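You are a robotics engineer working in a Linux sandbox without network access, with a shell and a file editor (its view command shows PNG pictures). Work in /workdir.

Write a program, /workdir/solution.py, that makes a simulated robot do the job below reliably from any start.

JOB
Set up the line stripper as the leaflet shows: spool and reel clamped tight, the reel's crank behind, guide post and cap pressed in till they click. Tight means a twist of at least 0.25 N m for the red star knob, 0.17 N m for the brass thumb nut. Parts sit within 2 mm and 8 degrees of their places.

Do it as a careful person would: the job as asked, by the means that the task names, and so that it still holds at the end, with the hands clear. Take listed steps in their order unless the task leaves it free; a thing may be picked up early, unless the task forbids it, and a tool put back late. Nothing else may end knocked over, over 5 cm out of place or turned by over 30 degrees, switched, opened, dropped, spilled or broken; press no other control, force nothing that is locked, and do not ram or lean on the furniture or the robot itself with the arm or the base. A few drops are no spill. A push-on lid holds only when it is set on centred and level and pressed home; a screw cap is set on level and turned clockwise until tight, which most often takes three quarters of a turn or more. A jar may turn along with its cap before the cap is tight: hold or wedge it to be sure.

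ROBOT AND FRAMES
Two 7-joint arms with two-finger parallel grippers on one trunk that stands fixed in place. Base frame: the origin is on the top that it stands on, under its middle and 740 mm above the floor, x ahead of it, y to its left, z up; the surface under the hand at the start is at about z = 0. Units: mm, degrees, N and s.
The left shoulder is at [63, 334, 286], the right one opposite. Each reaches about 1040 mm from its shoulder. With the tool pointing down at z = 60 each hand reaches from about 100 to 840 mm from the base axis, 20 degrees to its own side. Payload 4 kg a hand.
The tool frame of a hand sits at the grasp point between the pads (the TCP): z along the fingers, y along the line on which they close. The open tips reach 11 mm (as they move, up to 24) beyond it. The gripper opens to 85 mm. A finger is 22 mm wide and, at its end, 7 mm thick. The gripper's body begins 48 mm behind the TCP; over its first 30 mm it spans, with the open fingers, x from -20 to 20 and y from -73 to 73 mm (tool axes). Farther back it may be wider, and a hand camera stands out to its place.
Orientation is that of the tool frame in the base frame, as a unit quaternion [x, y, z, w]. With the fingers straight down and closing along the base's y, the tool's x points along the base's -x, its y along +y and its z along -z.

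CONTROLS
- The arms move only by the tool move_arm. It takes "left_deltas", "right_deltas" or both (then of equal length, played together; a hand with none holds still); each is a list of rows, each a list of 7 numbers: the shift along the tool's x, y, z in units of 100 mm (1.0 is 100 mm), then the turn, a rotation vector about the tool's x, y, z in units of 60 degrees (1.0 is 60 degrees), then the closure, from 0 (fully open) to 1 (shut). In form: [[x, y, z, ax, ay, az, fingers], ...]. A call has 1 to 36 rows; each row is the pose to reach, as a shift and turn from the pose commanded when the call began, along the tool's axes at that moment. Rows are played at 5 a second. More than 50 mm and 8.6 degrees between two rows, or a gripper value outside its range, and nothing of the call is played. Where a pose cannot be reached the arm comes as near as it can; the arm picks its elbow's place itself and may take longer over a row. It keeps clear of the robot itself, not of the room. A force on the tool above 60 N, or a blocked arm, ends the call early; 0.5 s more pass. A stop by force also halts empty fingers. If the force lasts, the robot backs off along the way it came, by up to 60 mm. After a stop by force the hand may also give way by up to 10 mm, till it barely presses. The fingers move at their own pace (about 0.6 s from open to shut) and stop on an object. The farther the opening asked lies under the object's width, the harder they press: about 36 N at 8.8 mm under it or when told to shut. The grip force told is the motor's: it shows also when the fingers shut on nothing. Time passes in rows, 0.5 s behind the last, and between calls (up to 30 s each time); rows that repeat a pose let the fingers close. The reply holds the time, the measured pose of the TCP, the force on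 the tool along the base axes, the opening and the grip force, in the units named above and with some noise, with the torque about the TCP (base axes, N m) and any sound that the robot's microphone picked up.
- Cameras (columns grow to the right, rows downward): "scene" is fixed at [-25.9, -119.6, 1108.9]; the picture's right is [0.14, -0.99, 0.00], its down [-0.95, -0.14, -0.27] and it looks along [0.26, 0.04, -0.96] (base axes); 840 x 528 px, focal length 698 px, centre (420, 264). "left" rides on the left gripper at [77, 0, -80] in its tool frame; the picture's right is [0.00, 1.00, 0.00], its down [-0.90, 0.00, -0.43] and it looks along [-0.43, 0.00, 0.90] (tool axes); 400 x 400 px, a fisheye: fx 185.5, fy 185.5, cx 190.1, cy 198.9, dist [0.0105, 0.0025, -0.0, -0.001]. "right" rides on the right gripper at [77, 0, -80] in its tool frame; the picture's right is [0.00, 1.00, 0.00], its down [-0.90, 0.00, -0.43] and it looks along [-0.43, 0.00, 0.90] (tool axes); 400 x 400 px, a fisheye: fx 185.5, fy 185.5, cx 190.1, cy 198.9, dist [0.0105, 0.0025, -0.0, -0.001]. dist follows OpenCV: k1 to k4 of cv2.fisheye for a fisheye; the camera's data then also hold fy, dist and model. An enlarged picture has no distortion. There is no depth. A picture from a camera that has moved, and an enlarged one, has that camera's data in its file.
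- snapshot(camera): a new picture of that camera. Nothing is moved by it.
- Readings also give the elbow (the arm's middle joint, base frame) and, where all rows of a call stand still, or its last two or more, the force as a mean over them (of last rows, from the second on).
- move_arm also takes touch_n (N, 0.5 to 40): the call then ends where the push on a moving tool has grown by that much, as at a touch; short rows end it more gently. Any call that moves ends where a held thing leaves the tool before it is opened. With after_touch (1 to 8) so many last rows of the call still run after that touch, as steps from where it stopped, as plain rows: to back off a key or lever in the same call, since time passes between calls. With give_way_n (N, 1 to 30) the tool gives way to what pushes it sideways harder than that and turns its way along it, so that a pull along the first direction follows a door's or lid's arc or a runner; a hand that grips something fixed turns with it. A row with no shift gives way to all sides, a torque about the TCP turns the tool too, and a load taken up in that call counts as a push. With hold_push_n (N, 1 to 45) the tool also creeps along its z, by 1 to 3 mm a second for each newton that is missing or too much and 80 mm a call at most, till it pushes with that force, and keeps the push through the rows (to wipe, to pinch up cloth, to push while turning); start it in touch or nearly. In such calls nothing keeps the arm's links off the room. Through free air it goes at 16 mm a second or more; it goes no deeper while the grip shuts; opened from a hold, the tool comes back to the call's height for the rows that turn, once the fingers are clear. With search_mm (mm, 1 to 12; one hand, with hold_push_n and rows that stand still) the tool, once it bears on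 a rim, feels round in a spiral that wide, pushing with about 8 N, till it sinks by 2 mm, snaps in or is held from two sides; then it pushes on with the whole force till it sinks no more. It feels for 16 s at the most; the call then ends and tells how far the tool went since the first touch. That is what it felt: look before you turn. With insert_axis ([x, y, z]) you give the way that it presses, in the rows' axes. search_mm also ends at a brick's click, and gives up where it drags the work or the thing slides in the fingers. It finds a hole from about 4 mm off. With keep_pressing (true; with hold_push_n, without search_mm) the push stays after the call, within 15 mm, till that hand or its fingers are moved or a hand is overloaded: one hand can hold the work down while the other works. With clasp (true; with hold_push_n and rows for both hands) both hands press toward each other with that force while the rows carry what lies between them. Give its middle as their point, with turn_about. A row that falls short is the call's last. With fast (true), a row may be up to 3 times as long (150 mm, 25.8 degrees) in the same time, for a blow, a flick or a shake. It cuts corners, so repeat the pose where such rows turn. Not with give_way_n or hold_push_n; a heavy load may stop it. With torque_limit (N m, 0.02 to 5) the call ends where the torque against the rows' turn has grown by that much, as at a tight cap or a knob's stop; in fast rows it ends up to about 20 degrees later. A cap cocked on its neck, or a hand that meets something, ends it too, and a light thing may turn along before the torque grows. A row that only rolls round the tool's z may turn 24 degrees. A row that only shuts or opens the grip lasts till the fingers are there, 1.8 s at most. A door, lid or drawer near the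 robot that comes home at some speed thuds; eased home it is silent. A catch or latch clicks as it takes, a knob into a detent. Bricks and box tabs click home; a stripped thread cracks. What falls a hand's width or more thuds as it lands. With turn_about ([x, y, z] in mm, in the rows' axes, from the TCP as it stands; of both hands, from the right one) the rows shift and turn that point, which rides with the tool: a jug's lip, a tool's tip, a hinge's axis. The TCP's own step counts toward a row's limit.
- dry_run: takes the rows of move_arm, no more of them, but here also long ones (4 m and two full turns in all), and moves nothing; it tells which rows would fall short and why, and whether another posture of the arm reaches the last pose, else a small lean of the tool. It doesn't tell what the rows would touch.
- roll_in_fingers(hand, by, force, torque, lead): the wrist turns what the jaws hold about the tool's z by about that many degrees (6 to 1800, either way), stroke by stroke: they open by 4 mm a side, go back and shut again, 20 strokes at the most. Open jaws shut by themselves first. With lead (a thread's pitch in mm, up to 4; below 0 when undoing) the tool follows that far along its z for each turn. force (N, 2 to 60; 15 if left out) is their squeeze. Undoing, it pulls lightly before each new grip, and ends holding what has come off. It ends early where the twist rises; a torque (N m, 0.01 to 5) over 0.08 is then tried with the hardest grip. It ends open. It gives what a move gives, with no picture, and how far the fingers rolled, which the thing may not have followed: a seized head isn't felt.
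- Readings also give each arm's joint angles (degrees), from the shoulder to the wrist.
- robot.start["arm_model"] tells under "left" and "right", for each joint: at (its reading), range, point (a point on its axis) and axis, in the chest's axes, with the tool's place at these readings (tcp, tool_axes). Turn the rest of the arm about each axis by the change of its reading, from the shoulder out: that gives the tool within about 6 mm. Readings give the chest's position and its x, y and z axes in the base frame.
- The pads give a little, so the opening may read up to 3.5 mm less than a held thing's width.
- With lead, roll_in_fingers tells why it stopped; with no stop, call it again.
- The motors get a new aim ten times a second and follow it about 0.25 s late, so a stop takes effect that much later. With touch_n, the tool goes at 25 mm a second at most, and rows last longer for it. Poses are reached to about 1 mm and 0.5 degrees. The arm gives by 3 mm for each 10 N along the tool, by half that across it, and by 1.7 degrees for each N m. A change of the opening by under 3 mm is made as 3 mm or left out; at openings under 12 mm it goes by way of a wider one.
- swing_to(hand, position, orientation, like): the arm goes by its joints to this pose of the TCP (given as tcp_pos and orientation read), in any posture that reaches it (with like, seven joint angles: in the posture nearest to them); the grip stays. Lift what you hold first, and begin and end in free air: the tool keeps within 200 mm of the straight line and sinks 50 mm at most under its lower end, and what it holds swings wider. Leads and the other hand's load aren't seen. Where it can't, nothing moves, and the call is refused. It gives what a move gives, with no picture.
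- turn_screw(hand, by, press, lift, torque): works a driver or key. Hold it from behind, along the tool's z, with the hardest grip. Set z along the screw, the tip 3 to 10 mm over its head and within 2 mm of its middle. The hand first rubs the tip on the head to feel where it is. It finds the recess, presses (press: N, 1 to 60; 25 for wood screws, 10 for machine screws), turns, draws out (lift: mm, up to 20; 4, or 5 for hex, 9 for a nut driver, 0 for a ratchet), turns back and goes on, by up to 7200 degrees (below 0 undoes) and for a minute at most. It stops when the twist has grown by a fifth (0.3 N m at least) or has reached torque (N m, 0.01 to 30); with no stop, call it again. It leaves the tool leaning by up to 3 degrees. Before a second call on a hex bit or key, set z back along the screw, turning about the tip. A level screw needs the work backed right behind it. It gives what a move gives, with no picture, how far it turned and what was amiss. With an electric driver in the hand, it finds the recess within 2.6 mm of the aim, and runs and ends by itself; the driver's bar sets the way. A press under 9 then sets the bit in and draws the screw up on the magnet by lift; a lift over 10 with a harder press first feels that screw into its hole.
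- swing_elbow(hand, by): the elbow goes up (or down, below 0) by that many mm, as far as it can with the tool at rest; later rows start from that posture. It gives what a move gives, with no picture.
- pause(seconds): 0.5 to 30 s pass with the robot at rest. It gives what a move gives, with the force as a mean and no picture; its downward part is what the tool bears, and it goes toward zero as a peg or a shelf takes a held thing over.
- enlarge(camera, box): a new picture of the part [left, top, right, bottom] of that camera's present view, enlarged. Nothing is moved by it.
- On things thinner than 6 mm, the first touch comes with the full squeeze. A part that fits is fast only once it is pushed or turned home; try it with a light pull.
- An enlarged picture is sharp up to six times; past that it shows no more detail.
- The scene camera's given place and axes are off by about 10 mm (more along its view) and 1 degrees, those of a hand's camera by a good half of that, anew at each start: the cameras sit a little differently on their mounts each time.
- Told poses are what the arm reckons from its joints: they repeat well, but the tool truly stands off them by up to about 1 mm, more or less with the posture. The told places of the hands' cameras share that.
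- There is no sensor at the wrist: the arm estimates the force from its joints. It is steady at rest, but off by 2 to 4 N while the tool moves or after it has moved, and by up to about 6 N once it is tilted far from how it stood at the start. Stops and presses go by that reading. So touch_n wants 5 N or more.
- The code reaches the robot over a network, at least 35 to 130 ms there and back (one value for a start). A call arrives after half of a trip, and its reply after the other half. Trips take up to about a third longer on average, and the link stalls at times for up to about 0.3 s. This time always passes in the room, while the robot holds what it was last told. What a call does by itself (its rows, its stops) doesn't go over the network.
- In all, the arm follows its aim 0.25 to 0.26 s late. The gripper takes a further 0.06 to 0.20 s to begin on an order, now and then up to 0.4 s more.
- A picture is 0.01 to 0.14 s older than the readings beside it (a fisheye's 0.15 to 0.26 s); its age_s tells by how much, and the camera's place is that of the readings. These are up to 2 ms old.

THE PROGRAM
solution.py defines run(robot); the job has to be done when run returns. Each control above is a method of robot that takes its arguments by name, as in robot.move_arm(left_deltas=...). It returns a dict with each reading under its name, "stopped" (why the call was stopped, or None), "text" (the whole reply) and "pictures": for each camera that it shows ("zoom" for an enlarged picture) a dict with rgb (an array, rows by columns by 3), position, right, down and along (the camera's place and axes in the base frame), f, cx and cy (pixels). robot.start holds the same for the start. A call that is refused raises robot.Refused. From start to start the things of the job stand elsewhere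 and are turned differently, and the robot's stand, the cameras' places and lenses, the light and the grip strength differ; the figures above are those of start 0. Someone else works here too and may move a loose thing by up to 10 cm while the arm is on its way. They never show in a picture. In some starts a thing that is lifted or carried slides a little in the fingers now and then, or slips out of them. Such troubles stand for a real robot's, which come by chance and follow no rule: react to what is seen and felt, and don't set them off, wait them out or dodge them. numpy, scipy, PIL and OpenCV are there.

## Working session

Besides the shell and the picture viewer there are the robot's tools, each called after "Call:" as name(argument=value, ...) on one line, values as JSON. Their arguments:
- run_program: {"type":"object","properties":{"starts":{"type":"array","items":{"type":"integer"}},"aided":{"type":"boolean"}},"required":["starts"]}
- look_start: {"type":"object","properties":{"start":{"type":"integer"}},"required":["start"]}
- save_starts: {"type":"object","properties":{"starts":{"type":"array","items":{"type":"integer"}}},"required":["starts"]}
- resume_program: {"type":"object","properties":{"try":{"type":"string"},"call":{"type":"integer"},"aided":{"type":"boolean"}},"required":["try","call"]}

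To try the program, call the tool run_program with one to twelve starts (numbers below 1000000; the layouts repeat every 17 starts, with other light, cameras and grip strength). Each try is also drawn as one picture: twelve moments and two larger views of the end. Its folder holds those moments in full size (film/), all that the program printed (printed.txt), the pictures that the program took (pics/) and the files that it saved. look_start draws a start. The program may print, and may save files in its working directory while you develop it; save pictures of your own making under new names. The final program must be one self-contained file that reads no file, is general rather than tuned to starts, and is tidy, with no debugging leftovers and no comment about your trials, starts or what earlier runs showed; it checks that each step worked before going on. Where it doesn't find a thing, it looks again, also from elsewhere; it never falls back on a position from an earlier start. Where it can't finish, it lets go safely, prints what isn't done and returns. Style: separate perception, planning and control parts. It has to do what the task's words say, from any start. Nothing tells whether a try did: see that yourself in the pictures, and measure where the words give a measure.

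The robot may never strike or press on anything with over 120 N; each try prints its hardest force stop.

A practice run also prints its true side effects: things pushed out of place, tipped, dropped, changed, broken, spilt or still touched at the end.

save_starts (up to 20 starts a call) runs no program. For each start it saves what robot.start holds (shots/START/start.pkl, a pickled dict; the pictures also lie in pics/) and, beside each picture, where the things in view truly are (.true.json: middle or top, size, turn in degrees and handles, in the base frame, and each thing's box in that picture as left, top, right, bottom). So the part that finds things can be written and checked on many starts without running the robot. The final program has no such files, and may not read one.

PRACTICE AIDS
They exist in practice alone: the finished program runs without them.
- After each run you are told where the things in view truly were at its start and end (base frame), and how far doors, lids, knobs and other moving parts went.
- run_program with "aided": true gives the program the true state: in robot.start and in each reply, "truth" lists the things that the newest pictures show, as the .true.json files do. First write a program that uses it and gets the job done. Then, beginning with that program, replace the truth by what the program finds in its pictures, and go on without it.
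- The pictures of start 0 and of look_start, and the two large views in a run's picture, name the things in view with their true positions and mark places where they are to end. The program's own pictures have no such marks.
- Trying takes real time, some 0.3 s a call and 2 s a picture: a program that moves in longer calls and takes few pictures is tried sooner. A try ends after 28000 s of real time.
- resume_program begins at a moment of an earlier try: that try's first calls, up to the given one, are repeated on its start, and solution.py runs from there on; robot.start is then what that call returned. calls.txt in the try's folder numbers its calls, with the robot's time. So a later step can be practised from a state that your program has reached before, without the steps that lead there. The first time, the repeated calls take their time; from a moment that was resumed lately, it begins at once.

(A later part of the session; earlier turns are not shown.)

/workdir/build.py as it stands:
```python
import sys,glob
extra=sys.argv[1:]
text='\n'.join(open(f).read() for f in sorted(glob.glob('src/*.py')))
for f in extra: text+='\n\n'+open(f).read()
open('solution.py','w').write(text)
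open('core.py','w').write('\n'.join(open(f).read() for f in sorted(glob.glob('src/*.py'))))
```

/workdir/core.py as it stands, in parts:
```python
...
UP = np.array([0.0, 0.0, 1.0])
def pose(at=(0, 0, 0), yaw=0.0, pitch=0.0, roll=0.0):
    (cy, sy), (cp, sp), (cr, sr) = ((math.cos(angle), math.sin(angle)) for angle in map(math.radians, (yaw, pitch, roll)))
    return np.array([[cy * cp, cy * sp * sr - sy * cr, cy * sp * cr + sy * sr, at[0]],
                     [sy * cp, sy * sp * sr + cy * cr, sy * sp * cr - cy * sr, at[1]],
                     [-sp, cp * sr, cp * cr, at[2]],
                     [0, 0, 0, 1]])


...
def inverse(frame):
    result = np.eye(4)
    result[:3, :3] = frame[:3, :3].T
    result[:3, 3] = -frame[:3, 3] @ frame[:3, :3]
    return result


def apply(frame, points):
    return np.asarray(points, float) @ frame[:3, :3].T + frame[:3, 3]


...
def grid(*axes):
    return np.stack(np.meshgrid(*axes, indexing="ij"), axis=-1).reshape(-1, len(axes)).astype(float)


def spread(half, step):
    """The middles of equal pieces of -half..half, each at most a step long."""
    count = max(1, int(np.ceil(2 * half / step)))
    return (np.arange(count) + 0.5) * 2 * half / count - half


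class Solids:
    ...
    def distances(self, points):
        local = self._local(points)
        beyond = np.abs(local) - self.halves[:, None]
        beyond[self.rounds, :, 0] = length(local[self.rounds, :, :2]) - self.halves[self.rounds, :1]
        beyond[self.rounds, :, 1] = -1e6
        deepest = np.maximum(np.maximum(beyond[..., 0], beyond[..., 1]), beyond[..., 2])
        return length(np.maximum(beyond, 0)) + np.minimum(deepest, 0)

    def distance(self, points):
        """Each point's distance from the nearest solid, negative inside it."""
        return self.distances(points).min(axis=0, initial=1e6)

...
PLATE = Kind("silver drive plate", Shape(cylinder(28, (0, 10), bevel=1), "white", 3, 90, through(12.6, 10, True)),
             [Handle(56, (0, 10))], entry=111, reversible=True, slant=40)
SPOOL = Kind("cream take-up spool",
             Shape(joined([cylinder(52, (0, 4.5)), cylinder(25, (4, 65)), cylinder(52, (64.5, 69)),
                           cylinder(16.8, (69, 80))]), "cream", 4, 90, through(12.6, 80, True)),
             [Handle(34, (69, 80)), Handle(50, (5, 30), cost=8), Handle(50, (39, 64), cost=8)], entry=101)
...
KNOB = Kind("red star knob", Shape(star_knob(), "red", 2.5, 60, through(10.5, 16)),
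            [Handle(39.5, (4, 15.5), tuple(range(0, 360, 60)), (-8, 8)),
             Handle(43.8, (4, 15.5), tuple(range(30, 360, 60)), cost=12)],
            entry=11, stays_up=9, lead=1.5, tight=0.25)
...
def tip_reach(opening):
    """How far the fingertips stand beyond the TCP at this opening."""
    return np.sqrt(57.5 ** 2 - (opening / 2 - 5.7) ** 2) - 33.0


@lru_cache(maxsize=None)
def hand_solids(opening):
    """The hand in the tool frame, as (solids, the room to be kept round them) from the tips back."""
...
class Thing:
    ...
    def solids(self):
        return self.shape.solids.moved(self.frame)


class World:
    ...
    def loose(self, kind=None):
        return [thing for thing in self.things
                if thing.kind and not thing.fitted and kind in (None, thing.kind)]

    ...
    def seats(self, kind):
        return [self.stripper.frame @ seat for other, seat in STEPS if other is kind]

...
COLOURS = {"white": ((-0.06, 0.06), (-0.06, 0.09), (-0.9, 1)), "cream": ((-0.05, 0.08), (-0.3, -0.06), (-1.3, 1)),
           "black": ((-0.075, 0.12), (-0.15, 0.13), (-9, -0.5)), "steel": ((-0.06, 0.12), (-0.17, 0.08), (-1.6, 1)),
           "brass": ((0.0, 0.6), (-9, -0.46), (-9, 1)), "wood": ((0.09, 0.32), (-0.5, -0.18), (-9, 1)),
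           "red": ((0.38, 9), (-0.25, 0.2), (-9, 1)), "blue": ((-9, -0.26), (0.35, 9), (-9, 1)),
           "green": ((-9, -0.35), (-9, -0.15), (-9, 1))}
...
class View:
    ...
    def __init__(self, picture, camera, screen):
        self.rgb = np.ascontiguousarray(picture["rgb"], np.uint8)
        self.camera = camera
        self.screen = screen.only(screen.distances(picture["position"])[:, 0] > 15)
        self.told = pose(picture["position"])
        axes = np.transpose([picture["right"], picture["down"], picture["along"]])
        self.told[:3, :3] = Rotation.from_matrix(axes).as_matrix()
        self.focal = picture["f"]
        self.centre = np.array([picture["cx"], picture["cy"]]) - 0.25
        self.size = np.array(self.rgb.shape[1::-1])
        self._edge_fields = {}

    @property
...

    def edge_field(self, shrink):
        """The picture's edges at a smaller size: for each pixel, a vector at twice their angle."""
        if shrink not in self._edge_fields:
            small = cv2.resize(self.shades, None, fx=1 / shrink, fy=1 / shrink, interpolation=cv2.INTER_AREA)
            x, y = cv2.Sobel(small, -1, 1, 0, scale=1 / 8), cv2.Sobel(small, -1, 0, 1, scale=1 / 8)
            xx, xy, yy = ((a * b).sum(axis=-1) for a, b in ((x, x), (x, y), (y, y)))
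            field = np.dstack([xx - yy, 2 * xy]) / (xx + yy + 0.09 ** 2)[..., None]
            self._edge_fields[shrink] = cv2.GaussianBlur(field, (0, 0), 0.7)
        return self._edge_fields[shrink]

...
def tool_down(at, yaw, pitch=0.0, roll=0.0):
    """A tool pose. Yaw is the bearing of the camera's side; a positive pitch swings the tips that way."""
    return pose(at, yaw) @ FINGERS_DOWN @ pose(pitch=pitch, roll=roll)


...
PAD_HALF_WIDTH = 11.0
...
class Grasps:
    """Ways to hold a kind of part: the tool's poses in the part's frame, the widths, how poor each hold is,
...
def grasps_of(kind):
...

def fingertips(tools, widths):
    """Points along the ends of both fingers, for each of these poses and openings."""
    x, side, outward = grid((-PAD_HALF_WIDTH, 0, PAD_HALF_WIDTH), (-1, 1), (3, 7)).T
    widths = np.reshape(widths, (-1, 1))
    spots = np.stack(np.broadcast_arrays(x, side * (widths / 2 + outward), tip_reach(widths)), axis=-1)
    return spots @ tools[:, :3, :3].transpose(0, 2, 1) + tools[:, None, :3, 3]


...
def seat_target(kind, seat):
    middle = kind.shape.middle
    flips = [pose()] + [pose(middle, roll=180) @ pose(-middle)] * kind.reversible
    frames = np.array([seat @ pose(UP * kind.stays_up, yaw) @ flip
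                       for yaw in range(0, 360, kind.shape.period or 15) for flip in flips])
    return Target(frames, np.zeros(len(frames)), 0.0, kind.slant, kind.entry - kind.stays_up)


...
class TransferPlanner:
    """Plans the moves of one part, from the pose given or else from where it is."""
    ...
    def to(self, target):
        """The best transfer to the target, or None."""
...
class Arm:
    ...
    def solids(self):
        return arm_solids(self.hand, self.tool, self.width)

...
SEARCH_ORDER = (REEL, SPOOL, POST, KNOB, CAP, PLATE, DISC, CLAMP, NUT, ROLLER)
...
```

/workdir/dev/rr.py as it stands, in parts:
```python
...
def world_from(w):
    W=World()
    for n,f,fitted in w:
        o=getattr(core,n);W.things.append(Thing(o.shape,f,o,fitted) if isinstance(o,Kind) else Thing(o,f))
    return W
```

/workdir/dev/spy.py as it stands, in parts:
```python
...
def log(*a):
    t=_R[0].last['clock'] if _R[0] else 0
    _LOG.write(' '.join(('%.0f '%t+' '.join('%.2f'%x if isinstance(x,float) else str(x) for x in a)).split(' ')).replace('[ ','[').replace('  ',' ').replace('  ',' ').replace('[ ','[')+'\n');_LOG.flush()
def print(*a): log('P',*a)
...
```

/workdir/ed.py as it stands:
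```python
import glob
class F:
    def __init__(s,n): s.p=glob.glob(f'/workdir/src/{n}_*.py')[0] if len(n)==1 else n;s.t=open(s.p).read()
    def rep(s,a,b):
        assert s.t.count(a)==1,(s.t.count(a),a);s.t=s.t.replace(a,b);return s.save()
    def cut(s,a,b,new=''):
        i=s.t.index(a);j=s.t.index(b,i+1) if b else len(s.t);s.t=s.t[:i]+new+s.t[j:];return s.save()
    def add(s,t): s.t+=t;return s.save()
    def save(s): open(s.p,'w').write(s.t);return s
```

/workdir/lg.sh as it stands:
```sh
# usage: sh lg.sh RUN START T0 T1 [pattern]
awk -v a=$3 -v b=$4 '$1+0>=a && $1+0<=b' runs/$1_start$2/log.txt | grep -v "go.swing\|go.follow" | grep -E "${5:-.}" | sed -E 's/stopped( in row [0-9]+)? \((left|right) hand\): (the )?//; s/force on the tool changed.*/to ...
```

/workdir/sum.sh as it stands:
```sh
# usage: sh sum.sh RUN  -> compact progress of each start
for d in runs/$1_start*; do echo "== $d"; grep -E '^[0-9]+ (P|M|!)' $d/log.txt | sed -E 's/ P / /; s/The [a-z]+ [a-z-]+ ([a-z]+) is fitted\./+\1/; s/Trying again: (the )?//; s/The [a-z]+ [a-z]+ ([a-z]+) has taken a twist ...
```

Call:
run_program(starts=[17,18,22,23,24,25,26,27,28,29,30,32], aided=true)

```text
start 17: the simulator could not run this start; take another

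start 18: the simulator could not run this start; take another

start 22: the simulator could not run this start; take another

start 23: the program did not end by itself; ended at 141 s after 98 calls; force stops 0; side effects: none; picture: runs/020_start23/film.png
truly, at the start (base frame, mm): silver drive plate middle [65.0, 119.0, 5.0], turned 83.0 degrees; cream take-up spool middle [374.0, 477.0, 50.0], turned -154.0 degrees; black clamp disc middle [312.0, 627.0, 15.0], turned -66.0 degrees; brass guide roller middle [256.0, 146.0, 22.0], turned 11.0 degrees; small braid reel middle [427.0, -220.0, 59.0], turned -83.0 degrees; black foot clamp middle [326.0, -230.0, 15.0], turned 143.0 degrees; black foot clamp middle [346.0, -312.0, 15.0], turned 103.0 degrees; red star knob middle [138.0, 512.0, 8.0], turned 87.0 degrees; steel guide post middle [385.0, 232.0, 65.0], turned -90.0 degrees; blue roller cap middle [388.0, 62.0, 18.0], turned 101.0 degrees; brass thumb nut middle [373.0, -17.0, 7.0], turned -43.0 degrees; brass thumb nut middle [275.0, -93.0, 7.0], turned 104.0 degrees; leaflet middle [538.0, 148.0, 133.0], turned -93.0 degrees; parts board middle [384.0, 162.0, 15.0], turned -90.0 degrees; parts board middle [368.0, -247.0, 8.0], turned -83.0 degrees; parts board middle [324.0, 550.0, 5.0], turned -104.0 degrees
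truly, at the end (base frame, mm): silver drive plate middle [65.0, 119.0, 5.0], turned 83.0 degrees; cream take-up spool middle [374.0, 477.0, 50.0], turned -154.0 degrees; black clamp disc middle [312.0, 627.0, 15.0], turned -66.0 degrees; brass guide roller middle [256.0, 146.0, 22.0], turned 11.0 degrees; small braid reel middle [427.0, -220.0, 59.0], turned -83.0 degrees; black foot clamp middle [326.0, -230.0, 15.0], turned 143.0 degrees; black foot clamp middle [346.0, -312.0, 15.0], turned 103.0 degrees; red star knob middle [138.0, 512.0, 8.0], turned 87.0 degrees; steel guide post middle [385.0, 232.0, 65.0], turned -90.0 degrees; blue roller cap middle [388.0, 62.0, 18.0], turned 101.0 degrees; brass thumb nut middle [373.0, -17.0, 7.0], turned -43.0 degrees; brass thumb nut middle [275.0, -93.0, 7.0], turned 104.0 degrees; parts board middle [324.0, 550.0, 5.0], turned -104.0 degrees; washer tin middle [291.0, 830.0, 21.0], turned -90.0 degrees; parts board middle [368.0, -247.0, 8.0], turned -83.0 degrees; rinse bottle middle [363.0, 840.0, 52.0], turned -90.0 degrees

start 24: the simulator could not run this start; take another

start 25: the simulator could not run this start; take another

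start 26: the simulator could not run this start; take another

start 27: the simulator could not run this start; take another

start 28: the simulator could not run this start; take another

start 29: the program did not end by itself; ended at 142 s after 98 calls; force stops 0; side effects: none; picture: runs/020_start29/film.png
truly, at the start (base frame, mm): silver drive plate middle [289.0, -160.0, 17.0], turned -13.0 degrees; cream take-up spool middle [507.0, 120.0, 50.0], turned 178.0 degrees; black clamp disc middle [328.0, 255.0, 15.0], turned 77.0 degrees; brass guide roller middle [335.0, -266.0, 22.0], turned 34.0 degrees; small braid reel middle [306.0, -559.0, 59.0], turned -61.0 degrees; black foot clamp middle [200.0, -584.0, 15.0], turned -61.0 degrees; black foot clamp middle [246.0, -669.0, 15.0], turned -61.0 degrees; red star knob middle [146.0, 18.0, 8.0], turned -72.0 degrees; steel guide post middle [428.0, -152.0, 65.0], turned -93.0 degrees; blue roller cap middle [427.0, -362.0, 8.0], turned -32.0 degrees; brass thumb nut middle [188.0, -397.0, 7.0], turned 171.0 degrees; brass thumb nut middle [382.0, -385.0, 7.0], turned -61.0 degrees; leaflet middle [591.0, -300.0, 133.0], turned -92.0 degrees; parts board middle [424.0, -222.0, 15.0], turned -93.0 degrees; parts board middle [410.0, 157.0, 5.0], turned -96.0 degrees; parts board middle [260.0, -606.0, 8.0], turned -61.0 degrees
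truly, at the end (base frame, mm): silver drive plate middle [289.0, -160.0, 17.0], turned -13.0 degrees; cream take-up spool middle [507.0, 120.0, 50.0], turned 178.0 degrees; black clamp disc middle [328.0, 255.0, 15.0], turned 77.0 degrees; brass guide roller middle [335.0, -266.0, 22.0], turned 34.0 degrees; small braid reel middle [306.0, -559.0, 59.0], turned -61.0 degrees; black foot clamp middle [200.0, -584.0, 15.0], turned -61.0 degrees; black foot clamp middle [246.0, -669.0, 15.0], turned -61.0 degrees; red star knob middle [146.0, 18.0, 8.0], turned -72.0 degrees; steel guide post middle [428.0, -152.0, 65.0], turned -93.0 degrees; blue roller cap middle [427.0, -362.0, 8.0], turned -32.0 degrees; brass thumb nut middle [188.0, -397.0, 7.0], turned 171.0 degrees; brass thumb nut middle [382.0, -385.0, 7.0], turned -61.0 degrees; washer tin middle [341.0, 480.0, 21.0], turned -90.0 degrees; rinse bottle middle [413.0, 490.0, 52.0], turned -90.0 degrees; teal case middle [195.0, 600.0, 15.0], turned -90.0 degrees; parts board middle [410.0, 157.0, 5.0], turned -96.0 degrees

start 30: the simulator could not run this start; take another

start 32: the simulator could not run this start; take another
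```

```bash
cd /workdir; ls -d runs/020*; tail -3 runs/020_start23/log.txt; cat runs/020_start23/printed.txt | tail; free -m; cat /sys/fs/cgroup/memory.max /sys/fs/cgroup/memory.events 2>/dev/null; df -h /workdir /tmp | cat; ps aux --sort=-rss | head -8 | cut -c1-200; cat tmp/drops.txt; du -sh runs
```

```text
runs/020_start17
runs/020_start18
runs/020_start22
runs/020_start23
runs/020_start24
runs/020_start25
runs/020_start26
runs/020_start27
runs/020_start28
runs/020_start29
runs/020_start30
runs/020_start32
141 S steel guide post 1s [385. 232. 65.] 0.60 [443. -45. 58.] 0.30 [450. 62. 59.] 0.20 [453. 106. 53.] 0.17
141 S red star knob 1s [138. 512. 7.] 0.65
141 S blue roller cap 0s [388. 62. 19.] 0.68
               total        used        free      shared  buff/cache   available
Mem:            3984         588        3457          13         125        3395
Swap:              0           0           0
Filesystem      Size  Used Avail Use% Mounted on
/dev/vda        252G  4.2G   78G   6% /
/dev/vda        252G  4.2G   78G   6% /
USER       PID %CPU %MEM    VSZ   RSS TTY      STAT START   TIME COMMAND
root         1  0.4  0.3  69700 14744 ?        S<Ll Jan02   1:48 /process_api --firecracker-init --addr 0.0.0.0:2024 --max-ws-buffer-size 32768 --block-local-connections --log-vsock-port 5002 --contro
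agent    30065  0.0  0.1   7112  4240 ?        R    05:27   0:00 ps aux --sort=-rss
agent      449  0.0  0.0   6296  3532 ?        Ss   Jan02   0:00 bash /dev/fd/3
2.7G	runs
```

```bash
cd /workdir && cat > tmp/e.py <<'E'
from ed import F
F('a').rep('''        return self.distances(points).min(axis=0, initial=1e6)
''','''        points = np.reshape(points, (-1, 3))
        return np.concatenate([self.distances(points[first:first + 2000]).min(axis=0, initial=1e6)
                               for first in range(0, len(points) + 1, 2000)])
''')
c=F('c')
c.cut('''    @cached_property
    def tints(self):''','''    def edge_field(''','''    @cached_property
    def _masks(self):
        red, green, blue = cv2.split(np.log(cv2.GaussianBlur(np.float32(self.rgb * self.camera.balance), (0, 0), 1) + 8))
        tints = cv2.merge([red - green, blue - green, green - np.float32(np.log(255))])
        return {colour: np.packbits(cv2.inRange(tints, *np.array(ranges, float).T.copy()), axis=1)
                for colour, ranges in COLOURS.items()}

    def mask(self, colour):
        return np.float32(np.unpackbits(self._masks[colour], axis=1))

''')
E
PYTHONPATH=. python3 tmp/e.py; ./py tmp/mem.py; cat > tmp/t.py <<'E'
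from dev.data import *
for k in SEARCH_ORDER: t=time.time();print(k.name,len(grasps_of(k).tools),time.time()-t)
E
./py tmp/t.py
```

```text
import 90 90 1
44 119 118 1
cal 167 158 10
str 181 170 13
leaf 181 181 14
boards 222 222 26
small braid reel[([471.1, -436.7, 58.6], 0.56)] 222 222 27
cream take-up spool[([459.9, 255.5, 49.9], 0.59)] 230 230 28
steel guide post[([412.2, 36.3, 64.1], 0.54)] 260 260 30
red star knob[([277.0, 461.9, 7.2], 0.62)] 268 266 31
blue roller cap[([444.6, -167.5, 10.9], 0.54)] 271 271 31
silver drive plate[([342.7, 204.4, 13.2], 0.56)] 309 304 38
black clamp disc[([143.6, 72.9, 5.4], 0.55)] 318 310 41
black foot clamp[([368.7, -401.3, 14.5], 0.56)] 321 313 68
brass thumb nut[([172.1, -457.3, 7.2], 0.63)] 321 318 69
brass guide roller[([430.6, 134.8, 9.9], 0.43)] 321 318 70
grasps 600 417 83
small braid reel 6374 0.8177163600921631
cream take-up spool 129984 4.391085624694824
steel guide post 73824 1.5869367122650146
red star knob 21048 0.9837286472320557
blue roller cap 71328 1.3765325546264648
silver drive plate 65568 1.1818013191223145
black clamp disc 65568 1.1288797855377197
black foot clamp 21856 1.1703321933746338
brass thumb nut 65568 1.1958718299865723
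brass guide roller 73632 1.4020404815673828
```

```bash
cd /workdir && cat > tmp/e.py <<'E'
from ed import F
f=F('f')
f.cut('''@lru_cache(maxsize=None)
def grasps_of''','def fingertips','''@lru_cache(maxsize=3)
def grasps_of(kind):
    tools, facts = [], []
    for group, (handle, slant) in enumerate(itertools.product(kind.handles, range(-180, 180, 5))):
        low, high = handle.z
        reach = tip_reach(handle.width)
        lines = grid(handle.lines, [0], (low + high) / 2 + spread((high - low) / 2, 0.5))
        turns = np.array([pose((*handle.at, 0), yaw) for yaw in handle.yaws])
        for aside, depth in itertools.product((0, -3, 3, -6, 6), (-1, 0, 1, 2, 3, 4, 6, 8, 11)):
            tool = tool_down(UP * (low + high) / 2, 0, slant) @ pose((aside, 0, depth - reach))
            x, _, z = apply(inverse(tool), lines).T
            on_pad = np.clip(np.minimum(PAD_HALF_WIDTH - np.abs(x), reach - z) / 3, 0, 1)
            held = 0.5 * on_pad.reshape(len(handle.lines), -1).sum(axis=1).min()
            if held >= 2.5:
                room = kind.shape.solids.distance(fingertips(turns @ tool, handle.width))
                clear = room.reshape(len(turns), -1).min(axis=1) > 2
                cost = handle.cost + 40 / held + abs(aside) / 10
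                tools.append(turns[clear] @ tool)
                facts.append(grid([handle.width], [cost], np.add(360 * group, handle.yaws))[clear])
    return Grasps(np.concatenate(tools), *np.concatenate(facts).T)


''')
c=F('c')
c.cut('''    def edge_field(self, shrink):''','''    @cached_property
    def features''','''    @lru_cache(maxsize=24)
    def edge_field(self, shrink):
        """The picture's edges at a smaller size: for each pixel, a vector at twice their angle."""
        small = cv2.resize(self.shades, None, fx=1 / shrink, fy=1 / shrink, interpolation=cv2.INTER_AREA)
        x, y = cv2.Sobel(small, -1, 1, 0, scale=1 / 8), cv2.Sobel(small, -1, 0, 1, scale=1 / 8)
        xx, xy, yy = ((a * b).sum(axis=-1) for a, b in ((x, x), (x, y), (y, y)))
        return cv2.GaussianBlur(np.dstack([xx - yy, 2 * xy]) / (xx + yy + 0.09 ** 2)[..., None], (0, 0), 0.7)

''').rep('''        self._edge_fields = {}
''','')
E
PYTHONPATH=. python3 tmp/e.py; cat >> tmp/mem.py <<'E'
del views
W=world_from(st[2])
for k in (PLATE,SPOOL,KNOB): p=W.loose(k)[0];t=TransferPlanner(W,p).to(seat_target(k,W.seats(k)[0]));m(t.cost)
E
./py tmp/mem.py
```

```text
import 90 90 1
44 119 118 1
cal 166 157 10
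str 179 169 13
leaf 179 179 14
boards 221 221 26
small braid reel[([471.1, -436.7, 58.6], 0.56)] 221 221 28
cream take-up spool[([459.9, 255.5, 49.9], 0.59)] 226 226 29
steel guide post[([412.2, 36.3, 64.1], 0.54)] 253 253 32
red star knob[([277.0, 461.9, 7.2], 0.62)] 258 258 33
blue roller cap[([444.6, -167.5, 10.9], 0.54)] 263 263 33
silver drive plate[([342.7, 204.4, 13.2], 0.56)] 297 281 41
black clamp disc[([143.6, 72.9, 5.4], 0.55)] 297 281 44
black foot clamp[([368.7, -401.3, 14.5], 0.56)] 297 281 70
brass thumb nut[([172.1, -457.3, 7.2], 0.63)] 297 288 71
brass guide roller[([430.6, 134.8, 9.9], 0.43)] 297 288 72
grasps 323 313 92
27.893073122850147 323 319 99
15.891695074904218 357 357 105
18.218627209334695 357 357 107
```

```bash
cd /workdir && rm -rf runs/020_* runs/018_*/pics && python3 build.py dev/spy.py; free -m
```

```text
               total        used        free      shared  buff/cache   available
Mem:            3984         339        3524          13         346        3645
Swap:              0           0           0
```

Call:
run_program(starts=[17,18,22,24,25,26,29,32], aided=true)

```text
start 17: the program ran to its end; ended at 972 s after 461 calls; force stops 0; side effects: none; picture: runs/021_start17/film.png
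truly, at the start (base frame, mm): silver drive plate middle [293.0, 362.0, 15.0], turned 67.0 degrees; cream take-up spool middle [484.0, 352.0, 50.0], turned 150.0 degrees; black clamp disc middle [194.0, 123.0, 14.0], turned -134.0 degrees; brass guide roller middle [486.0, 23.0, 15.0], turned -91.0 degrees; small braid reel middle [347.0, -375.0, 59.0], turned -67.0 degrees; black foot clamp middle [240.0, -390.0, 15.0], turned -67.0 degrees; black foot clamp middle [277.0, -478.0, 15.0], turned -67.0 degrees; red star knob middle [421.0, 203.0, 8.0], turned 5.0 degrees; steel guide post middle [437.0, 68.0, 65.0], turned -93.0 degrees; blue roller cap middle [432.0, -140.0, 8.0], turned -44.0 degrees; brass thumb nut middle [443.0, -234.0, 7.0], turned 128.0 degrees; brass thumb nut middle [369.0, -486.0, 17.0], turned 43.0 degrees; leaflet middle [594.0, 0.0, 133.0], turned -90.0 degrees; parts board middle [433.0, -2.0, 15.0], turned -93.0 degrees; parts board middle [297.0, -418.0, 8.0], turned -67.0 degrees
truly, at the end (base frame, mm):

start 18: the program ran to its end; ended at 1716 s after 779 calls; force stops 0; side effects: none; picture: runs/021_start18/film.png
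truly, at the start (base frame, mm): silver drive plate middle [170.0, 388.0, 5.0], turned -46.0 degrees; cream take-up spool middle [455.0, 438.0, 50.0], turned -2.0 degrees; black clamp disc middle [78.0, 506.0, 5.0], turned 41.0 degrees; brass guide roller middle [440.0, 234.0, 10.0], turned 68.0 degrees; small braid reel middle [453.0, -232.0, 59.0], turned -58.0 degrees; black foot clamp middle [350.0, -263.0, 15.0], turned -58.0 degrees; black foot clamp middle [413.0, -339.0, 15.0], turned 125.0 degrees; red star knob middle [303.0, 419.0, 18.0], turned 167.0 degrees; steel guide post middle [415.0, 145.0, 65.0], turned -91.0 degrees; blue roller cap middle [408.0, 4.0, 18.0], turned -71.0 degrees; brass thumb nut middle [184.0, 96.0, 7.0], turned -94.0 degrees; brass thumb nut middle [162.0, -291.0, 7.0], turned -96.0 degrees; leaflet middle [594.0, 100.0, 133.0], turned -90.0 degrees; parts board middle [413.0, 75.0, 15.0], turned -91.0 degrees
truly, at the end (base frame, mm): silver drive plate middle [285.0, 255.0, 65.0], turned 0.0 degrees; cream take-up spool middle [285.0, 255.0, 110.0], turned -90.0 degrees; black clamp disc middle [285.0, 256.0, 155.0], turned 71.0 degrees; brass guide roller middle [330.0, 150.0, 101.0], turned 38.0 degrees; small braid reel middle [277.0, -5.0, 71.0], turned -90.0 degrees; black foot clamp middle [260.0, 77.0, 33.0], turned -90.0 degrees; black foot clamp middle [260.0, -87.0, 33.0], turned 90.0 degrees; red star knob middle [285.0, 255.0, 168.0], turned 173.0 degrees; steel guide post middle [330.0, 150.0, 71.0], turned -76.0 degrees; blue roller cap middle [330.0, 150.0, 120.0], turned -40.0 degrees; brass thumb nut middle [260.0, 77.0, 45.0], turned -105.0 degrees; brass thumb nut middle [260.0, -87.0, 45.0], turned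 -93.0 degrees; parts board middle [377.0, 507.0, 5.0], turned -98.0 degrees; parts board middle [410.0, -282.0, 8.0], turned -58.0 degrees; rinse bottle middle [413.0, 790.0, 52.0], turned -90.0 degrees

start 22: the program ran to its end; ended at 1839 s after 826 calls; force stops 0; side effects: none; picture: runs/021_start22/film.png
truly, at the start (base frame, mm): silver drive plate middle [290.0, 364.0, 15.0], turned -168.0 degrees; cream take-up spool middle [446.0, 398.0, 50.0], turned -99.0 degrees; black clamp disc middle [357.0, 539.0, 15.0], turned -156.0 degrees; brass guide roller middle [182.0, 150.0, 15.0], turned 90.0 degrees; small braid reel middle [398.0, -265.0, 59.0], turned -69.0 degrees; black foot clamp middle [290.0, -277.0, 15.0], turned -69.0 degrees; black foot clamp middle [324.0, -366.0, 15.0], turned -69.0 degrees; red star knob middle [113.0, 459.0, 8.0], turned -110.0 degrees; steel guide post middle [430.0, 184.0, 65.0], turned -87.0 degrees; blue roller cap middle [454.0, -26.0, 8.0], turned -131.0 degrees; brass thumb nut middle [222.0, 33.0, 19.0], turned -87.0 degrees; brass thumb nut middle [310.0, -79.0, 19.0], turned -156.0 degrees; parts board middle [386.0, 477.0, 5.0], turned -82.0 degrees; leaflet middle [590.0, 78.0, 133.0], turned -88.0 degrees; parts board middle [434.0, 114.0, 15.0], turned -87.0 degrees; parts board middle [347.0, -306.0, 8.0], turned -69.0 degrees
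truly, at the end (base frame, mm): silver drive plate middle [285.0, 255.0, 65.0], turned -179.0 degrees; cream take-up spool middle [285.0, 255.0, 110.0], turned -90.0 degrees; black clamp disc middle [285.0, 255.0, 155.0], turned 117.0 degrees; brass guide roller middle [330.0, 150.0, 101.0], turned 131.0 degrees; small braid reel middle [277.0, -5.0, 71.0], turned -90.0 degrees; black foot clamp middle [260.0, 77.0, 33.0], turned 90.0 degrees; black foot clamp middle [260.0, -87.0, 33.0], turned -90.0 degrees; red star knob middle [285.0, 255.0, 168.0], turned -67.0 degrees; steel guide post middle [330.0, 150.0, 71.0], turned -91.0 degrees; blue roller cap middle [330.0, 150.0, 120.0], turned -104.0 degrees; brass thumb nut middle [260.0, 77.0, 45.0], turned -96.0 degrees; brass thumb nut middle [260.0, -87.0, 45.0], turned -177.0 degrees; parts board middle [346.0, -306.0, 8.0], turned -69.0 degrees; parts board middle [386.0, 477.0, 5.0], turned -82.0 degrees; rinse bottle middle [413.0, 790.0, 52.0], turned -90.0 degrees

start 24: the program ran to its end; ended at 1739 s after 762 calls; force stops 0; side effects: none; picture: runs/021_start24/film.png
truly, at the start (base frame, mm): silver drive plate middle [376.0, 39.0, 14.0], turned -83.0 degrees; cream take-up spool middle [442.0, 206.0, 50.0], turned -27.0 degrees; black clamp disc middle [513.0, 312.0, 15.0], turned 121.0 degrees; brass guide roller middle [106.0, -162.0, 10.0], turned -177.0 degrees; small braid reel middle [330.0, -526.0, 59.0], turned -115.0 degrees; black foot clamp middle [247.0, -456.0, 15.0], turned -115.0 degrees; black foot clamp middle [206.0, -543.0, 15.0], turned -115.0 degrees; red star knob middle [62.0, 103.0, 8.0], turned 171.0 degrees; steel guide post middle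 [455.0, -93.0, 65.0], turned -92.0 degrees; blue roller cap middle [431.0, -250.0, 18.0], turned -172.0 degrees; brass thumb nut middle [141.0, -558.0, 17.0], turned -108.0 degrees; brass thumb nut middle [182.0, -495.0, 17.0], turned -130.0 degrees; leaflet middle [598.0, -97.0, 133.0], turned -90.0 degrees; parts board middle [264.0, -517.0, 8.0], turned -115.0 degrees; parts board middle [453.0, -163.0, 15.0], turned -92.0 degrees
truly, at the end (base frame, mm): silver drive plate middle [285.0, 55.0, 65.0], turned -90.0 degrees; cream take-up spool middle [285.0, 55.0, 110.0], turned -91.0 degrees; black clamp disc middle [285.0, 55.0, 155.0], turned 121.0 degrees; brass guide roller middle [330.0, -50.0, 101.0], turned -178.0 degrees; small braid reel middle [277.0, -205.0, 71.0], turned -90.0 degrees; black foot clamp middle [260.0, -123.0, 33.0], turned 90.0 degrees; black foot clamp middle [260.0, -287.0, 33.0], turned 90.0 degrees; red star knob middle [285.0, 55.0, 168.0], turned 51.0 degrees; steel guide post middle [330.0, -50.0, 71.0], turned -75.0 degrees; blue roller cap middle [330.0, -50.0, 120.0], turned -126.0 degrees; brass thumb nut middle [260.0, -287.0, 45.0], turned 14.0 degrees; brass thumb nut middle [260.0, -123.0, 45.0], turned -163.0 degrees; rinse bottle middle [413.0, 590.0, 52.0], turned -90.0 degrees; washer tin middle [341.0, 580.0, 21.0], turned -90.0 degrees; parts board middle [264.0, -517.0, 8.0], turned -115.0 degrees; grease tub middle [341.0, 665.0, 24.0], turned -90.0 degrees

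start 25: the program ran to its end; ended at 2159 s after 1000 calls; force stops 0; side effects: none; picture: runs/021_start25/film.png
truly, at the start (base frame, mm): silver drive plate middle [342.0, -70.0, 17.0], turned -172.0 degrees; cream take-up spool middle [417.0, 223.0, 40.0], turned 81.0 degrees; black clamp disc middle [160.0, 56.0, 5.0], turned -153.0 degrees; brass guide roller middle [507.0, 355.0, 20.0], turned 107.0 degrees; small braid reel middle [362.0, -406.0, 59.0], turned -107.0 degrees; black foot clamp middle [265.0, -341.0, 15.0], turned -88.0 degrees; black foot clamp middle [241.0, -439.0, 15.0], turned -107.0 degrees; red star knob middle [361.0, 483.0, 13.0], turned 50.0 degrees; steel guide post middle [435.0, 70.0, 65.0], turned -90.0 degrees; blue roller cap middle [424.0, -195.0, 8.0], turned 85.0 degrees; brass thumb nut middle [283.0, -477.0, 17.0], turned 11.0 degrees; brass thumb nut middle [220.0, -240.0, 11.0], turned -68.0 degrees; leaflet middle [594.0, 0.0, 133.0], turned -90.0 degrees; parts board middle [296.0, -406.0, 8.0], turned -107.0 degrees; parts board middle [435.0, 0.0, 15.0], turned -90.0 degrees
truly, at the end (base frame, mm): silver drive plate middle [285.0, 155.0, 65.0], turned -90.0 degrees; cream take-up spool middle [285.0, 155.0, 110.0], turned 91.0 degrees; black clamp disc middle [285.0, 156.0, 155.0], turned -122.0 degrees; brass guide roller middle [330.0, 50.0, 101.0], turned 76.0 degrees; small braid reel middle [278.0, -105.0, 71.0], turned -90.0 degrees; black foot clamp middle [260.0, -23.0, 33.0], turned -90.0 degrees; black foot clamp middle [260.0, -187.0, 33.0], turned -90.0 degrees; red star knob middle [285.0, 155.0, 168.0], turned -69.0 degrees; steel guide post middle [330.0,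 50.0, 71.0], turned -90.0 degrees; blue roller cap middle [330.0, 50.0, 121.0], turned 156.0 degrees; brass thumb nut middle [260.0, -187.0, 45.0], turned 29.0 degrees; brass thumb nut middle [260.0, -23.0, 45.0], turned -105.0 degrees; parts board middle [296.0, -406.0, 8.0], turned -107.0 degrees; parts board middle [386.0, 375.0, 5.0], turned -78.0 degrees; rinse bottle middle [413.0, 690.0, 52.0], turned -90.0 degrees; washer tin middle [341.0, 680.0, 21.0], turned -90.0 degrees

start 26: the program ran to its end; ended at 2138 s after 919 calls; force stops 0; side effects: none; picture: runs/021_start26/film.png
truly, at the start (base frame, mm): silver drive plate middle [35.0, 154.0, 5.0], turned -140.0 degrees; cream take-up spool middle [505.0, 296.0, 50.0], turned -108.0 degrees; black clamp disc middle [300.0, 303.0, 15.0], turned -108.0 degrees; brass guide roller middle [450.0, -334.0, 10.0], turned 170.0 degrees; small braid reel middle [497.0, -448.0, 59.0], turned -87.0 degrees; black foot clamp middle [343.0, -447.0, 15.0], turned -82.0 degrees; black foot clamp middle [351.0, -524.0, 15.0], turned -16.0 degrees; red star knob middle [424.0, 105.0, 8.0], turned 21.0 degrees; steel guide post middle [432.0, -107.0, 65.0], turned -93.0 degrees; blue roller cap middle [421.0, -247.0, 18.0], turned -73.0 degrees; brass thumb nut middle [175.0, -433.0, 7.0], turned 139.0 degrees; brass thumb nut middle [430.0, -580.0, 17.0], turned 153.0 degrees; leaflet middle [586.0, -117.0, 133.0], turned -88.0 degrees; parts board middle [428.0, -177.0, 15.0], turned -93.0 degrees; parts board middle [391.0, -488.0, 8.0], turned -82.0 degrees
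truly, at the end (base frame, mm): silver drive plate middle [285.0, 55.0, 65.0], turned 180.0 degrees; cream take-up spool middle [285.0, 55.0, 110.0], turned -180.0 degrees; black clamp disc middle [285.0, 56.0, 155.0], turned -125.0 degrees; brass guide roller middle [330.0, -49.0, 101.0], turned -160.0 degrees; small braid reel middle [278.0, -204.0, 71.0], turned -90.0 degrees; black foot clamp middle [260.0, -123.0, 33.0], turned -90.0 degrees; black foot clamp middle [260.0, -286.0, 33.0], turned 90.0 degrees; red star knob middle [285.0, 55.0, 168.0], turned -141.0 degrees; steel guide post middle [330.0, -50.0, 71.0], turned -82.0 degrees; blue roller cap middle [330.0, -50.0, 120.0], turned -57.0 degrees; brass thumb nut middle [260.0, -123.0, 45.0], turned -106.0 degrees; brass thumb nut middle [260.0, -287.0, 45.0], turned 117.0 degrees; rinse bottle middle [413.0, 590.0, 52.0], turned -90.0 degrees; washer tin middle [341.0, 580.0, 21.0], turned -90.0 degrees; parts board middle [391.0, -488.0, 8.0], turned -82.0 degrees; grease tub middle [341.0, 665.0, 24.0], turned -90.0 degrees

start 29: the program ran to its end; ended at 1815 s after 847 calls; force stops 0; side effects: none; picture: runs/021_start29/film.png
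truly, at the start (base frame, mm): silver drive plate middle [289.0, -160.0, 17.0], turned -13.0 degrees; cream take-up spool middle [507.0, 120.0, 50.0], turned 178.0 degrees; black clamp disc middle [328.0, 255.0, 15.0], turned 77.0 degrees; brass guide roller middle [335.0, -266.0, 22.0], turned 34.0 degrees; small braid reel middle [306.0, -559.0, 59.0], turned -61.0 degrees; black foot clamp middle [200.0, -584.0, 15.0], turned -61.0 degrees; black foot clamp middle [246.0, -669.0, 15.0], turned -61.0 degrees; red star knob middle [146.0, 18.0, 8.0], turned -72.0 degrees; steel guide post middle [428.0, -152.0, 65.0], turned -93.0 degrees; blue roller cap middle [427.0, -362.0, 8.0], turned -32.0 degrees; brass thumb nut middle [188.0, -397.0, 7.0], turned 171.0 degrees; brass thumb nut middle [382.0, -385.0, 7.0], turned -61.0 degrees; leaflet middle [591.0, -300.0, 133.0], turned -92.0 degrees; parts board middle [424.0, -222.0, 15.0], turned -93.0 degrees; parts board middle [410.0, 157.0, 5.0], turned -96.0 degrees; parts board middle [260.0, -606.0, 8.0], turned -61.0 degrees
truly, at the end (base frame, mm): silver drive plate middle [285.0, -45.0, 65.0], turned 0.0 degrees; cream take-up spool middle [285.0, -45.0, 110.0], turned 179.0 degrees; black clamp disc middle [285.0, -45.0, 155.0], turned 17.0 degrees; brass guide roller middle [330.0, -150.0, 101.0], turned 34.0 degrees; small braid reel middle [277.0, -304.0, 71.0], turned -90.0 degrees; black foot clamp middle [260.0, -223.0, 33.0], turned 90.0 degrees; black foot clamp middle [260.0, -387.0, 33.0], turned 91.0 degrees; red star knob middle [285.0, -45.0, 168.0], turned -129.0 degrees; steel guide post middle [330.0, -150.0, 71.0], turned -91.0 degrees; blue roller cap middle [330.0, -150.0,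 120.0], turned -18.0 degrees; brass thumb nut middle [260.0, -223.0, 45.0], turned 171.0 degrees; brass thumb nut middle [260.0, -387.0, 45.0], turned -122.0 degrees; rinse bottle middle [413.0, 490.0, 52.0], turned -90.0 degrees; washer tin middle [341.0, 480.0, 21.0], turned -90.0 degrees; grease tub middle [341.0, 565.0, 24.0], turned -90.0 degrees; oil bottle middle [413.0, 575.0, 35.0], turned -90.0 degrees

start 32: the program ran to its end; ended at 1720 s after 752 calls; force stops 0; side effects: none; picture: runs/021_start32/film.png
truly, at the start (base frame, mm): silver drive plate middle [189.0, -88.0, 13.0], turned -152.0 degrees; cream take-up spool middle [452.0, 364.0, 50.0], turned 110.0 degrees; black clamp disc middle [99.0, 84.0, 5.0], turned -94.0 degrees; brass guide roller middle [405.0, -55.0, 16.0], turned 175.0 degrees; small braid reel middle [368.0, -479.0, 59.0], turned 126.0 degrees; black foot clamp middle [248.0, -468.0, 15.0], turned -83.0 degrees; black foot clamp middle [260.0, -563.0, 15.0], turned -83.0 degrees; red star knob middle [280.0, 358.0, 18.0], turned -82.0 degrees; steel guide post middle [443.0, -13.0, 65.0], turned -87.0 degrees; blue roller cap middle [446.0, -154.0, 18.0], turned -66.0 degrees; brass thumb nut middle [192.0, -232.0, 7.0], turned -155.0 degrees; brass thumb nut middle [302.0, -173.0, 19.0], turned 99.0 degrees; leaflet middle [599.0, -101.0, 133.0], turned -91.0 degrees; parts board middle [446.0, -83.0, 15.0], turned -87.0 degrees; parts board middle [295.0, -510.0, 8.0], turned -83.0 degrees
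truly, at the end (base frame, mm): silver drive plate middle [285.0, 55.0, 65.0], turned -90.0 degrees; cream take-up spool middle [285.0, 55.0, 110.0], turned 90.0 degrees; black clamp disc middle [285.0, 55.0, 155.0], turned -64.0 degrees; brass guide roller middle [330.0, -50.0, 101.0], turned -131.0 degrees; small braid reel middle [278.0, -204.0, 71.0], turned -90.0 degrees; black foot clamp middle [260.0, -123.0, 33.0], turned -90.0 degrees; black foot clamp middle [260.0, -287.0, 33.0], turned 90.0 degrees; red star knob middle [285.0, 55.0, 168.0], turned 112.0 degrees; steel guide post middle [330.0, -50.0, 71.0], turned -90.0 degrees; blue roller cap middle [330.0, -50.0, 120.0], turned -51.0 degrees; brass thumb nut middle [260.0, -287.0, 45.0], turned 115.0 degrees; brass thumb nut middle [260.0, -123.0, 45.0], turned 115.0 degrees; rinse bottle middle [413.0, 590.0, 52.0], turned -90.0 degrees; washer tin middle [341.0, 580.0, 21.0], turned -90.0 degrees; parts board middle [295.0, -510.0, 8.0], turned -83.0 degrees; grease tub middle [341.0, 665.0, 24.0], turned -90.0 degrees
```

```bash
cd /workdir; sh sum.sh 021 900; sh lg.sh 021 17 0 972 | grep -v come_to_rest | awk '/post is fitted/{p=1} p' | cut -c1-170 | head -70
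```

```text
== runs/021_start17
 |378 +plate |453 +spool |525 +disc |736 tw 0.55 |750 +knob |826 +post |972 A view is left out: the left arm has no free way. |972 left arm has no free way. |972 A view is left out: the left arm has no free way. |972 left arm has no free way. |972 A view is left out: the left arm has no free way. |972 left arm has no free way. |972 A view is left out: the left arm has no free way. |972 left arm has no free way. |972 A view is left out: the left arm has no free way. |972 left arm has no free way. |972 A view is left out: the left arm has no free way. |972 left arm has no free way. |972 !FAILED |972 +roller |972 A view is left out: the left arm has no free way. |972 left arm has no free way. |972 A view is left out: the left arm has no free way. |972 left arm has no free way. |972 A view is left out: the left arm has no free way. |972 left arm has no free way. |972 A view is left out: the 
== runs/021_start18
 |211 plate has slipped out. |348 +plate |389 spool has slipped out. |513 +spool |567 +disc |764 tw 0.60 |773 +knob |863 +post |932 +roller |1005 +cap |1074 +reel |1130 +clampx2 |1409 tw 0.25 |1422 +nut |1669 tw 0.19 |1683 +nut |1716 The stripper is set up. |1716 wall 06:13:15 2373.44
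== runs/021_start22
 |288 +plate |355 +spool |417 +disc |621 tw 0.64 |630 +knob |703 +post |813 roller has slipped out.x2 |1038 +roller |1105 +cap |1241 +reel |1301 +clampx2 |1575 tw 0.19 |1589 +nut |1799 tw 0.25 |1814 +nut |1839 The stripper is set up. |1839 wall 06:16:43 2569.95
== runs/021_start24
 |255 +plate |326 +spool |387 +disc |612 tw 0.69 |624 +knob |705 +post |776 +roller |872 +cap |929 +reel |1007 +clampx2 |1430 tw 0.19 |1443 +nut |1688 tw 0.21 |1703 +nut |1739 The stripper is set up. |1739 wall 06:12:02 2301.95
== runs/021_start25
 |344 +plate |409 +spool |468 +disc |659 tw 0.61 |672 +knob |742 +post |778 roller has slipped out. |888 +roller |934 cap has slipped out. |1064 !REFUSED 497 swing_to it found no way there; nothing moved {'hand': 'right', 'position': [340.0206302076535, -47.43679278324015, 139.74373871932573], 'like': [12.818391735607351, 27.658945149756867, 0.0, 135.35220873995027, -85.30935748772654, 43.77287583899174, -24.31976863288155], 'orientation': [-0.6532814824381882, 0.6532814824381884, 0.27059805007309856, 0.2705980500730984]} |1126 cap has slipped out. |1305 !REFUSED 602 swing_to it found no way there; nothing moved {'hand': 'right', 'position': [344.48181838758717, -61.42392878401236, 98.6746156211903], 'like': [9.516177416377115, 37.746861001113686, 0.0, 125.94755182273306, -69.48446281729898, 48.72351733722938, -21.831156821892534], 'orientation': [0.7329629131445341, -0.5624222244434799,
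== runs/021_start26
 |281 +plate |358 +spool |437 +disc |477 fingers have missed the knob. |481 M knob [424. 105. 8.] [403. 49. 8.] |568 knob was no longer in its place. |797 tw 0.43 |810 +knob |917 +post |979 +roller |1062 +cap |1125 +reel |1184 +clamp |1524 clamp was no longer in its place. |1541 +clamp |1748 tw 0.20 |1759 +nut |2088 tw 0.21 |2103 +nut |2138 The stripper is set up. |2138 wall 06:24:10 3016.28
== runs/021_start29
 |214 M plate [289. -160. 17.] [267. -139. 17.] |214 plate is not where it was. |303 plate was no longer in its place. |393 +plate |474 +spool |550 +disc |724 tw 0.55 |735 +knob |823 +post |888 +roller |975 +cap |1094 +reel |1153 +clampx2 |1483 tw 0.27 |1494 +nut |1768 tw 0.20 |1776 +nut |1815 The stripper is set up. |1815 wall 06:15:32 2511.17
== runs/021_start32
 |266 +plate |340 +spool |400 +disc |589 tw 0.59 |603 +knob |685 +post |747 +roller |829 +cap |973 +reel |1035 +clampx2 |1398 tw 0.19 |1409 +nut |1668 tw 0.24 |1684 +nut |1719 The stripper is set up. |1719 wall 06:15:13 2491.66
826 P The post is fitted.
864 S roller 10s [486 23 15] 0.52 [445 -237 15] 0.13 [416 63 28] 0.07 [680 59 10] 0.00
897 F roller [485.8 22.5 15] y-1.5 t90.0 s 0.67 truth [486 23 15] y-91.0 t90 [427, 430, 433]
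911 F roller [485.9 22.8 15] y-1.1 t90.0 s 0.59 truth [486 23 15] y-91.0 t90 [436, 439]
911 T roller 0s None
911 T roller 2s left 38 o44.0 [468.3 18.6 31.9] y-7.3 t46.9 -> [327.2 -42.1 41] y-135.0 t45.0
911 T roller 9s left 14 o44.0 [339.6 -29.8 41.2] y-90.0 t0.0 -> [329.5 50.2 118.3] y-89.9 t0.0
930 c443 l _take.set_opening 1 [350 479.8 419.9] y-0.0 t0.3 f [0 -1 2] tq 0.04 w44.4 g0 q3 -0 
942 C True [485.7 22.6 15] y-0.9 t90.0
947 c449 l reach_down.feel 21 [468 18.5 32.3] y-7.4 t46.8 f [-0 0 3] tq -0.02 w44.4 g0 q3 3 
949 c450 l grip.set_opening 2 [467.8 18.5 32.1] y-7.4 t46.7 f [-0 0 3] tq -0.02 w30.0 g42 q3 3 
949 H roller d [-1.1 0.4 4.4] [0.1 6.2 -0.1] s 0.57 at [487.7 23.4 10.9] truth [486 23 15] y-91.0 t90 451
951 c452 l lift.feel 10 [468.3 18 57.4] y-7.4 t46.7 f [1 1 0] tq -0.33 w30.0 g41 q3 2 
964 H roller d [0.4 0.1 0.4] [-0.2 0.1 0.2] s 0.57 at [342.8 -26 42] truth [341 -29 45] y-153.0 t174 457
966 c458 l _put.follow 3 [326.6 -43.2 50] y-135.0 t51.2 f [2 2 2] tq -0.30 w30.0 g42 q3 0 
969 c459 l lower.feel 15 [326.9 -43.5 41] y-135.1 t50.2 f [2 1 4] tq -0.20 w30.0 g42 q3 -0 STOP touch
970 c460 l let_go.set_opening 2 [326.3 -43.1 41.8] y-134.8 t50.8 f [2 3 5] tq -0.34 w36.8 g0 q3 0 
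972 P A view is left out: the left arm has no free way.
972 P Trying again: the left arm has no free way.
972 P A view is left out: the left arm has no free way.
972 P Trying again: the left arm has no free way.
972 P A view is left out: the left arm has no free way.
972 P Trying again: the left arm has no free way.
972 P A view is left out: the left arm has no free way.
972 P Trying again: the left arm has no free way.
972 P A view is left out: the left arm has no free way.
972 P Trying again: the left arm has no free way.
972 P A view is left out: the left arm has no free way.
972 P Trying again: the left arm has no free way.
972 !FAILED Traceback (most recent call last):
 File "solution.py", line 2400, in _ds2
 try: _ds(s,*a)
 ~~~^^^^^^
 File "solution.py", line 2186, in _do_step
 raise Trouble(f"the {kind.name} cannot be fitted")
<run_path>.Trouble: the roller cannot be fitted
972 STATE 461
972 P The roller is fitted.
972 P A view is left out: the left arm has no free way.
972 P Trying again: the left arm has no free way.
972 P A view is left out: the left arm has no free way.
972 P Trying again: the left arm has no free way.
972 P A view is left out: the left arm has no free way.
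972 P Trying again: the left arm has no free way.
972 P A view is left out: the left arm has no free way.
972 P Trying again: the left arm has no free way.
972 P A view is left out: the left arm has no free way.
972 P Trying again: the left arm has no free way.
972 P A view is left out: the left arm has no free way.
972 P Trying again: the left arm has no free way.
972 P A view is left out: the left arm has no free way.
972 P Trying again: the left arm has no free way.
972 !FAILED Traceback (most recent call last):
 File "solution.py", line 2400, in _ds2
 try: _ds(s,*a)
 ~~~^^^^^^
 File "solution.py", line 2186, in _do_step
 raise Trouble(f"the {kind.name} cannot be fitted")
<run_path>.Trouble: the cap cannot be fitted
972 STATE 461
972 P The cap is fitted.
972 P A view is left out: the left arm has no free way.
972 P Trying again: the left arm has no free way.
972 P A view is left out: the left arm has no free way.
972 P Trying again: the left arm has no free way.
972 P A view is left out: the left arm has no free way.
972 P Trying again: the left arm has no free way.
972 P A view is left out: the left arm has no free way.
972 P Trying again: the left arm has no free way.
972 P A view is left out: the left arm has no free way.
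```

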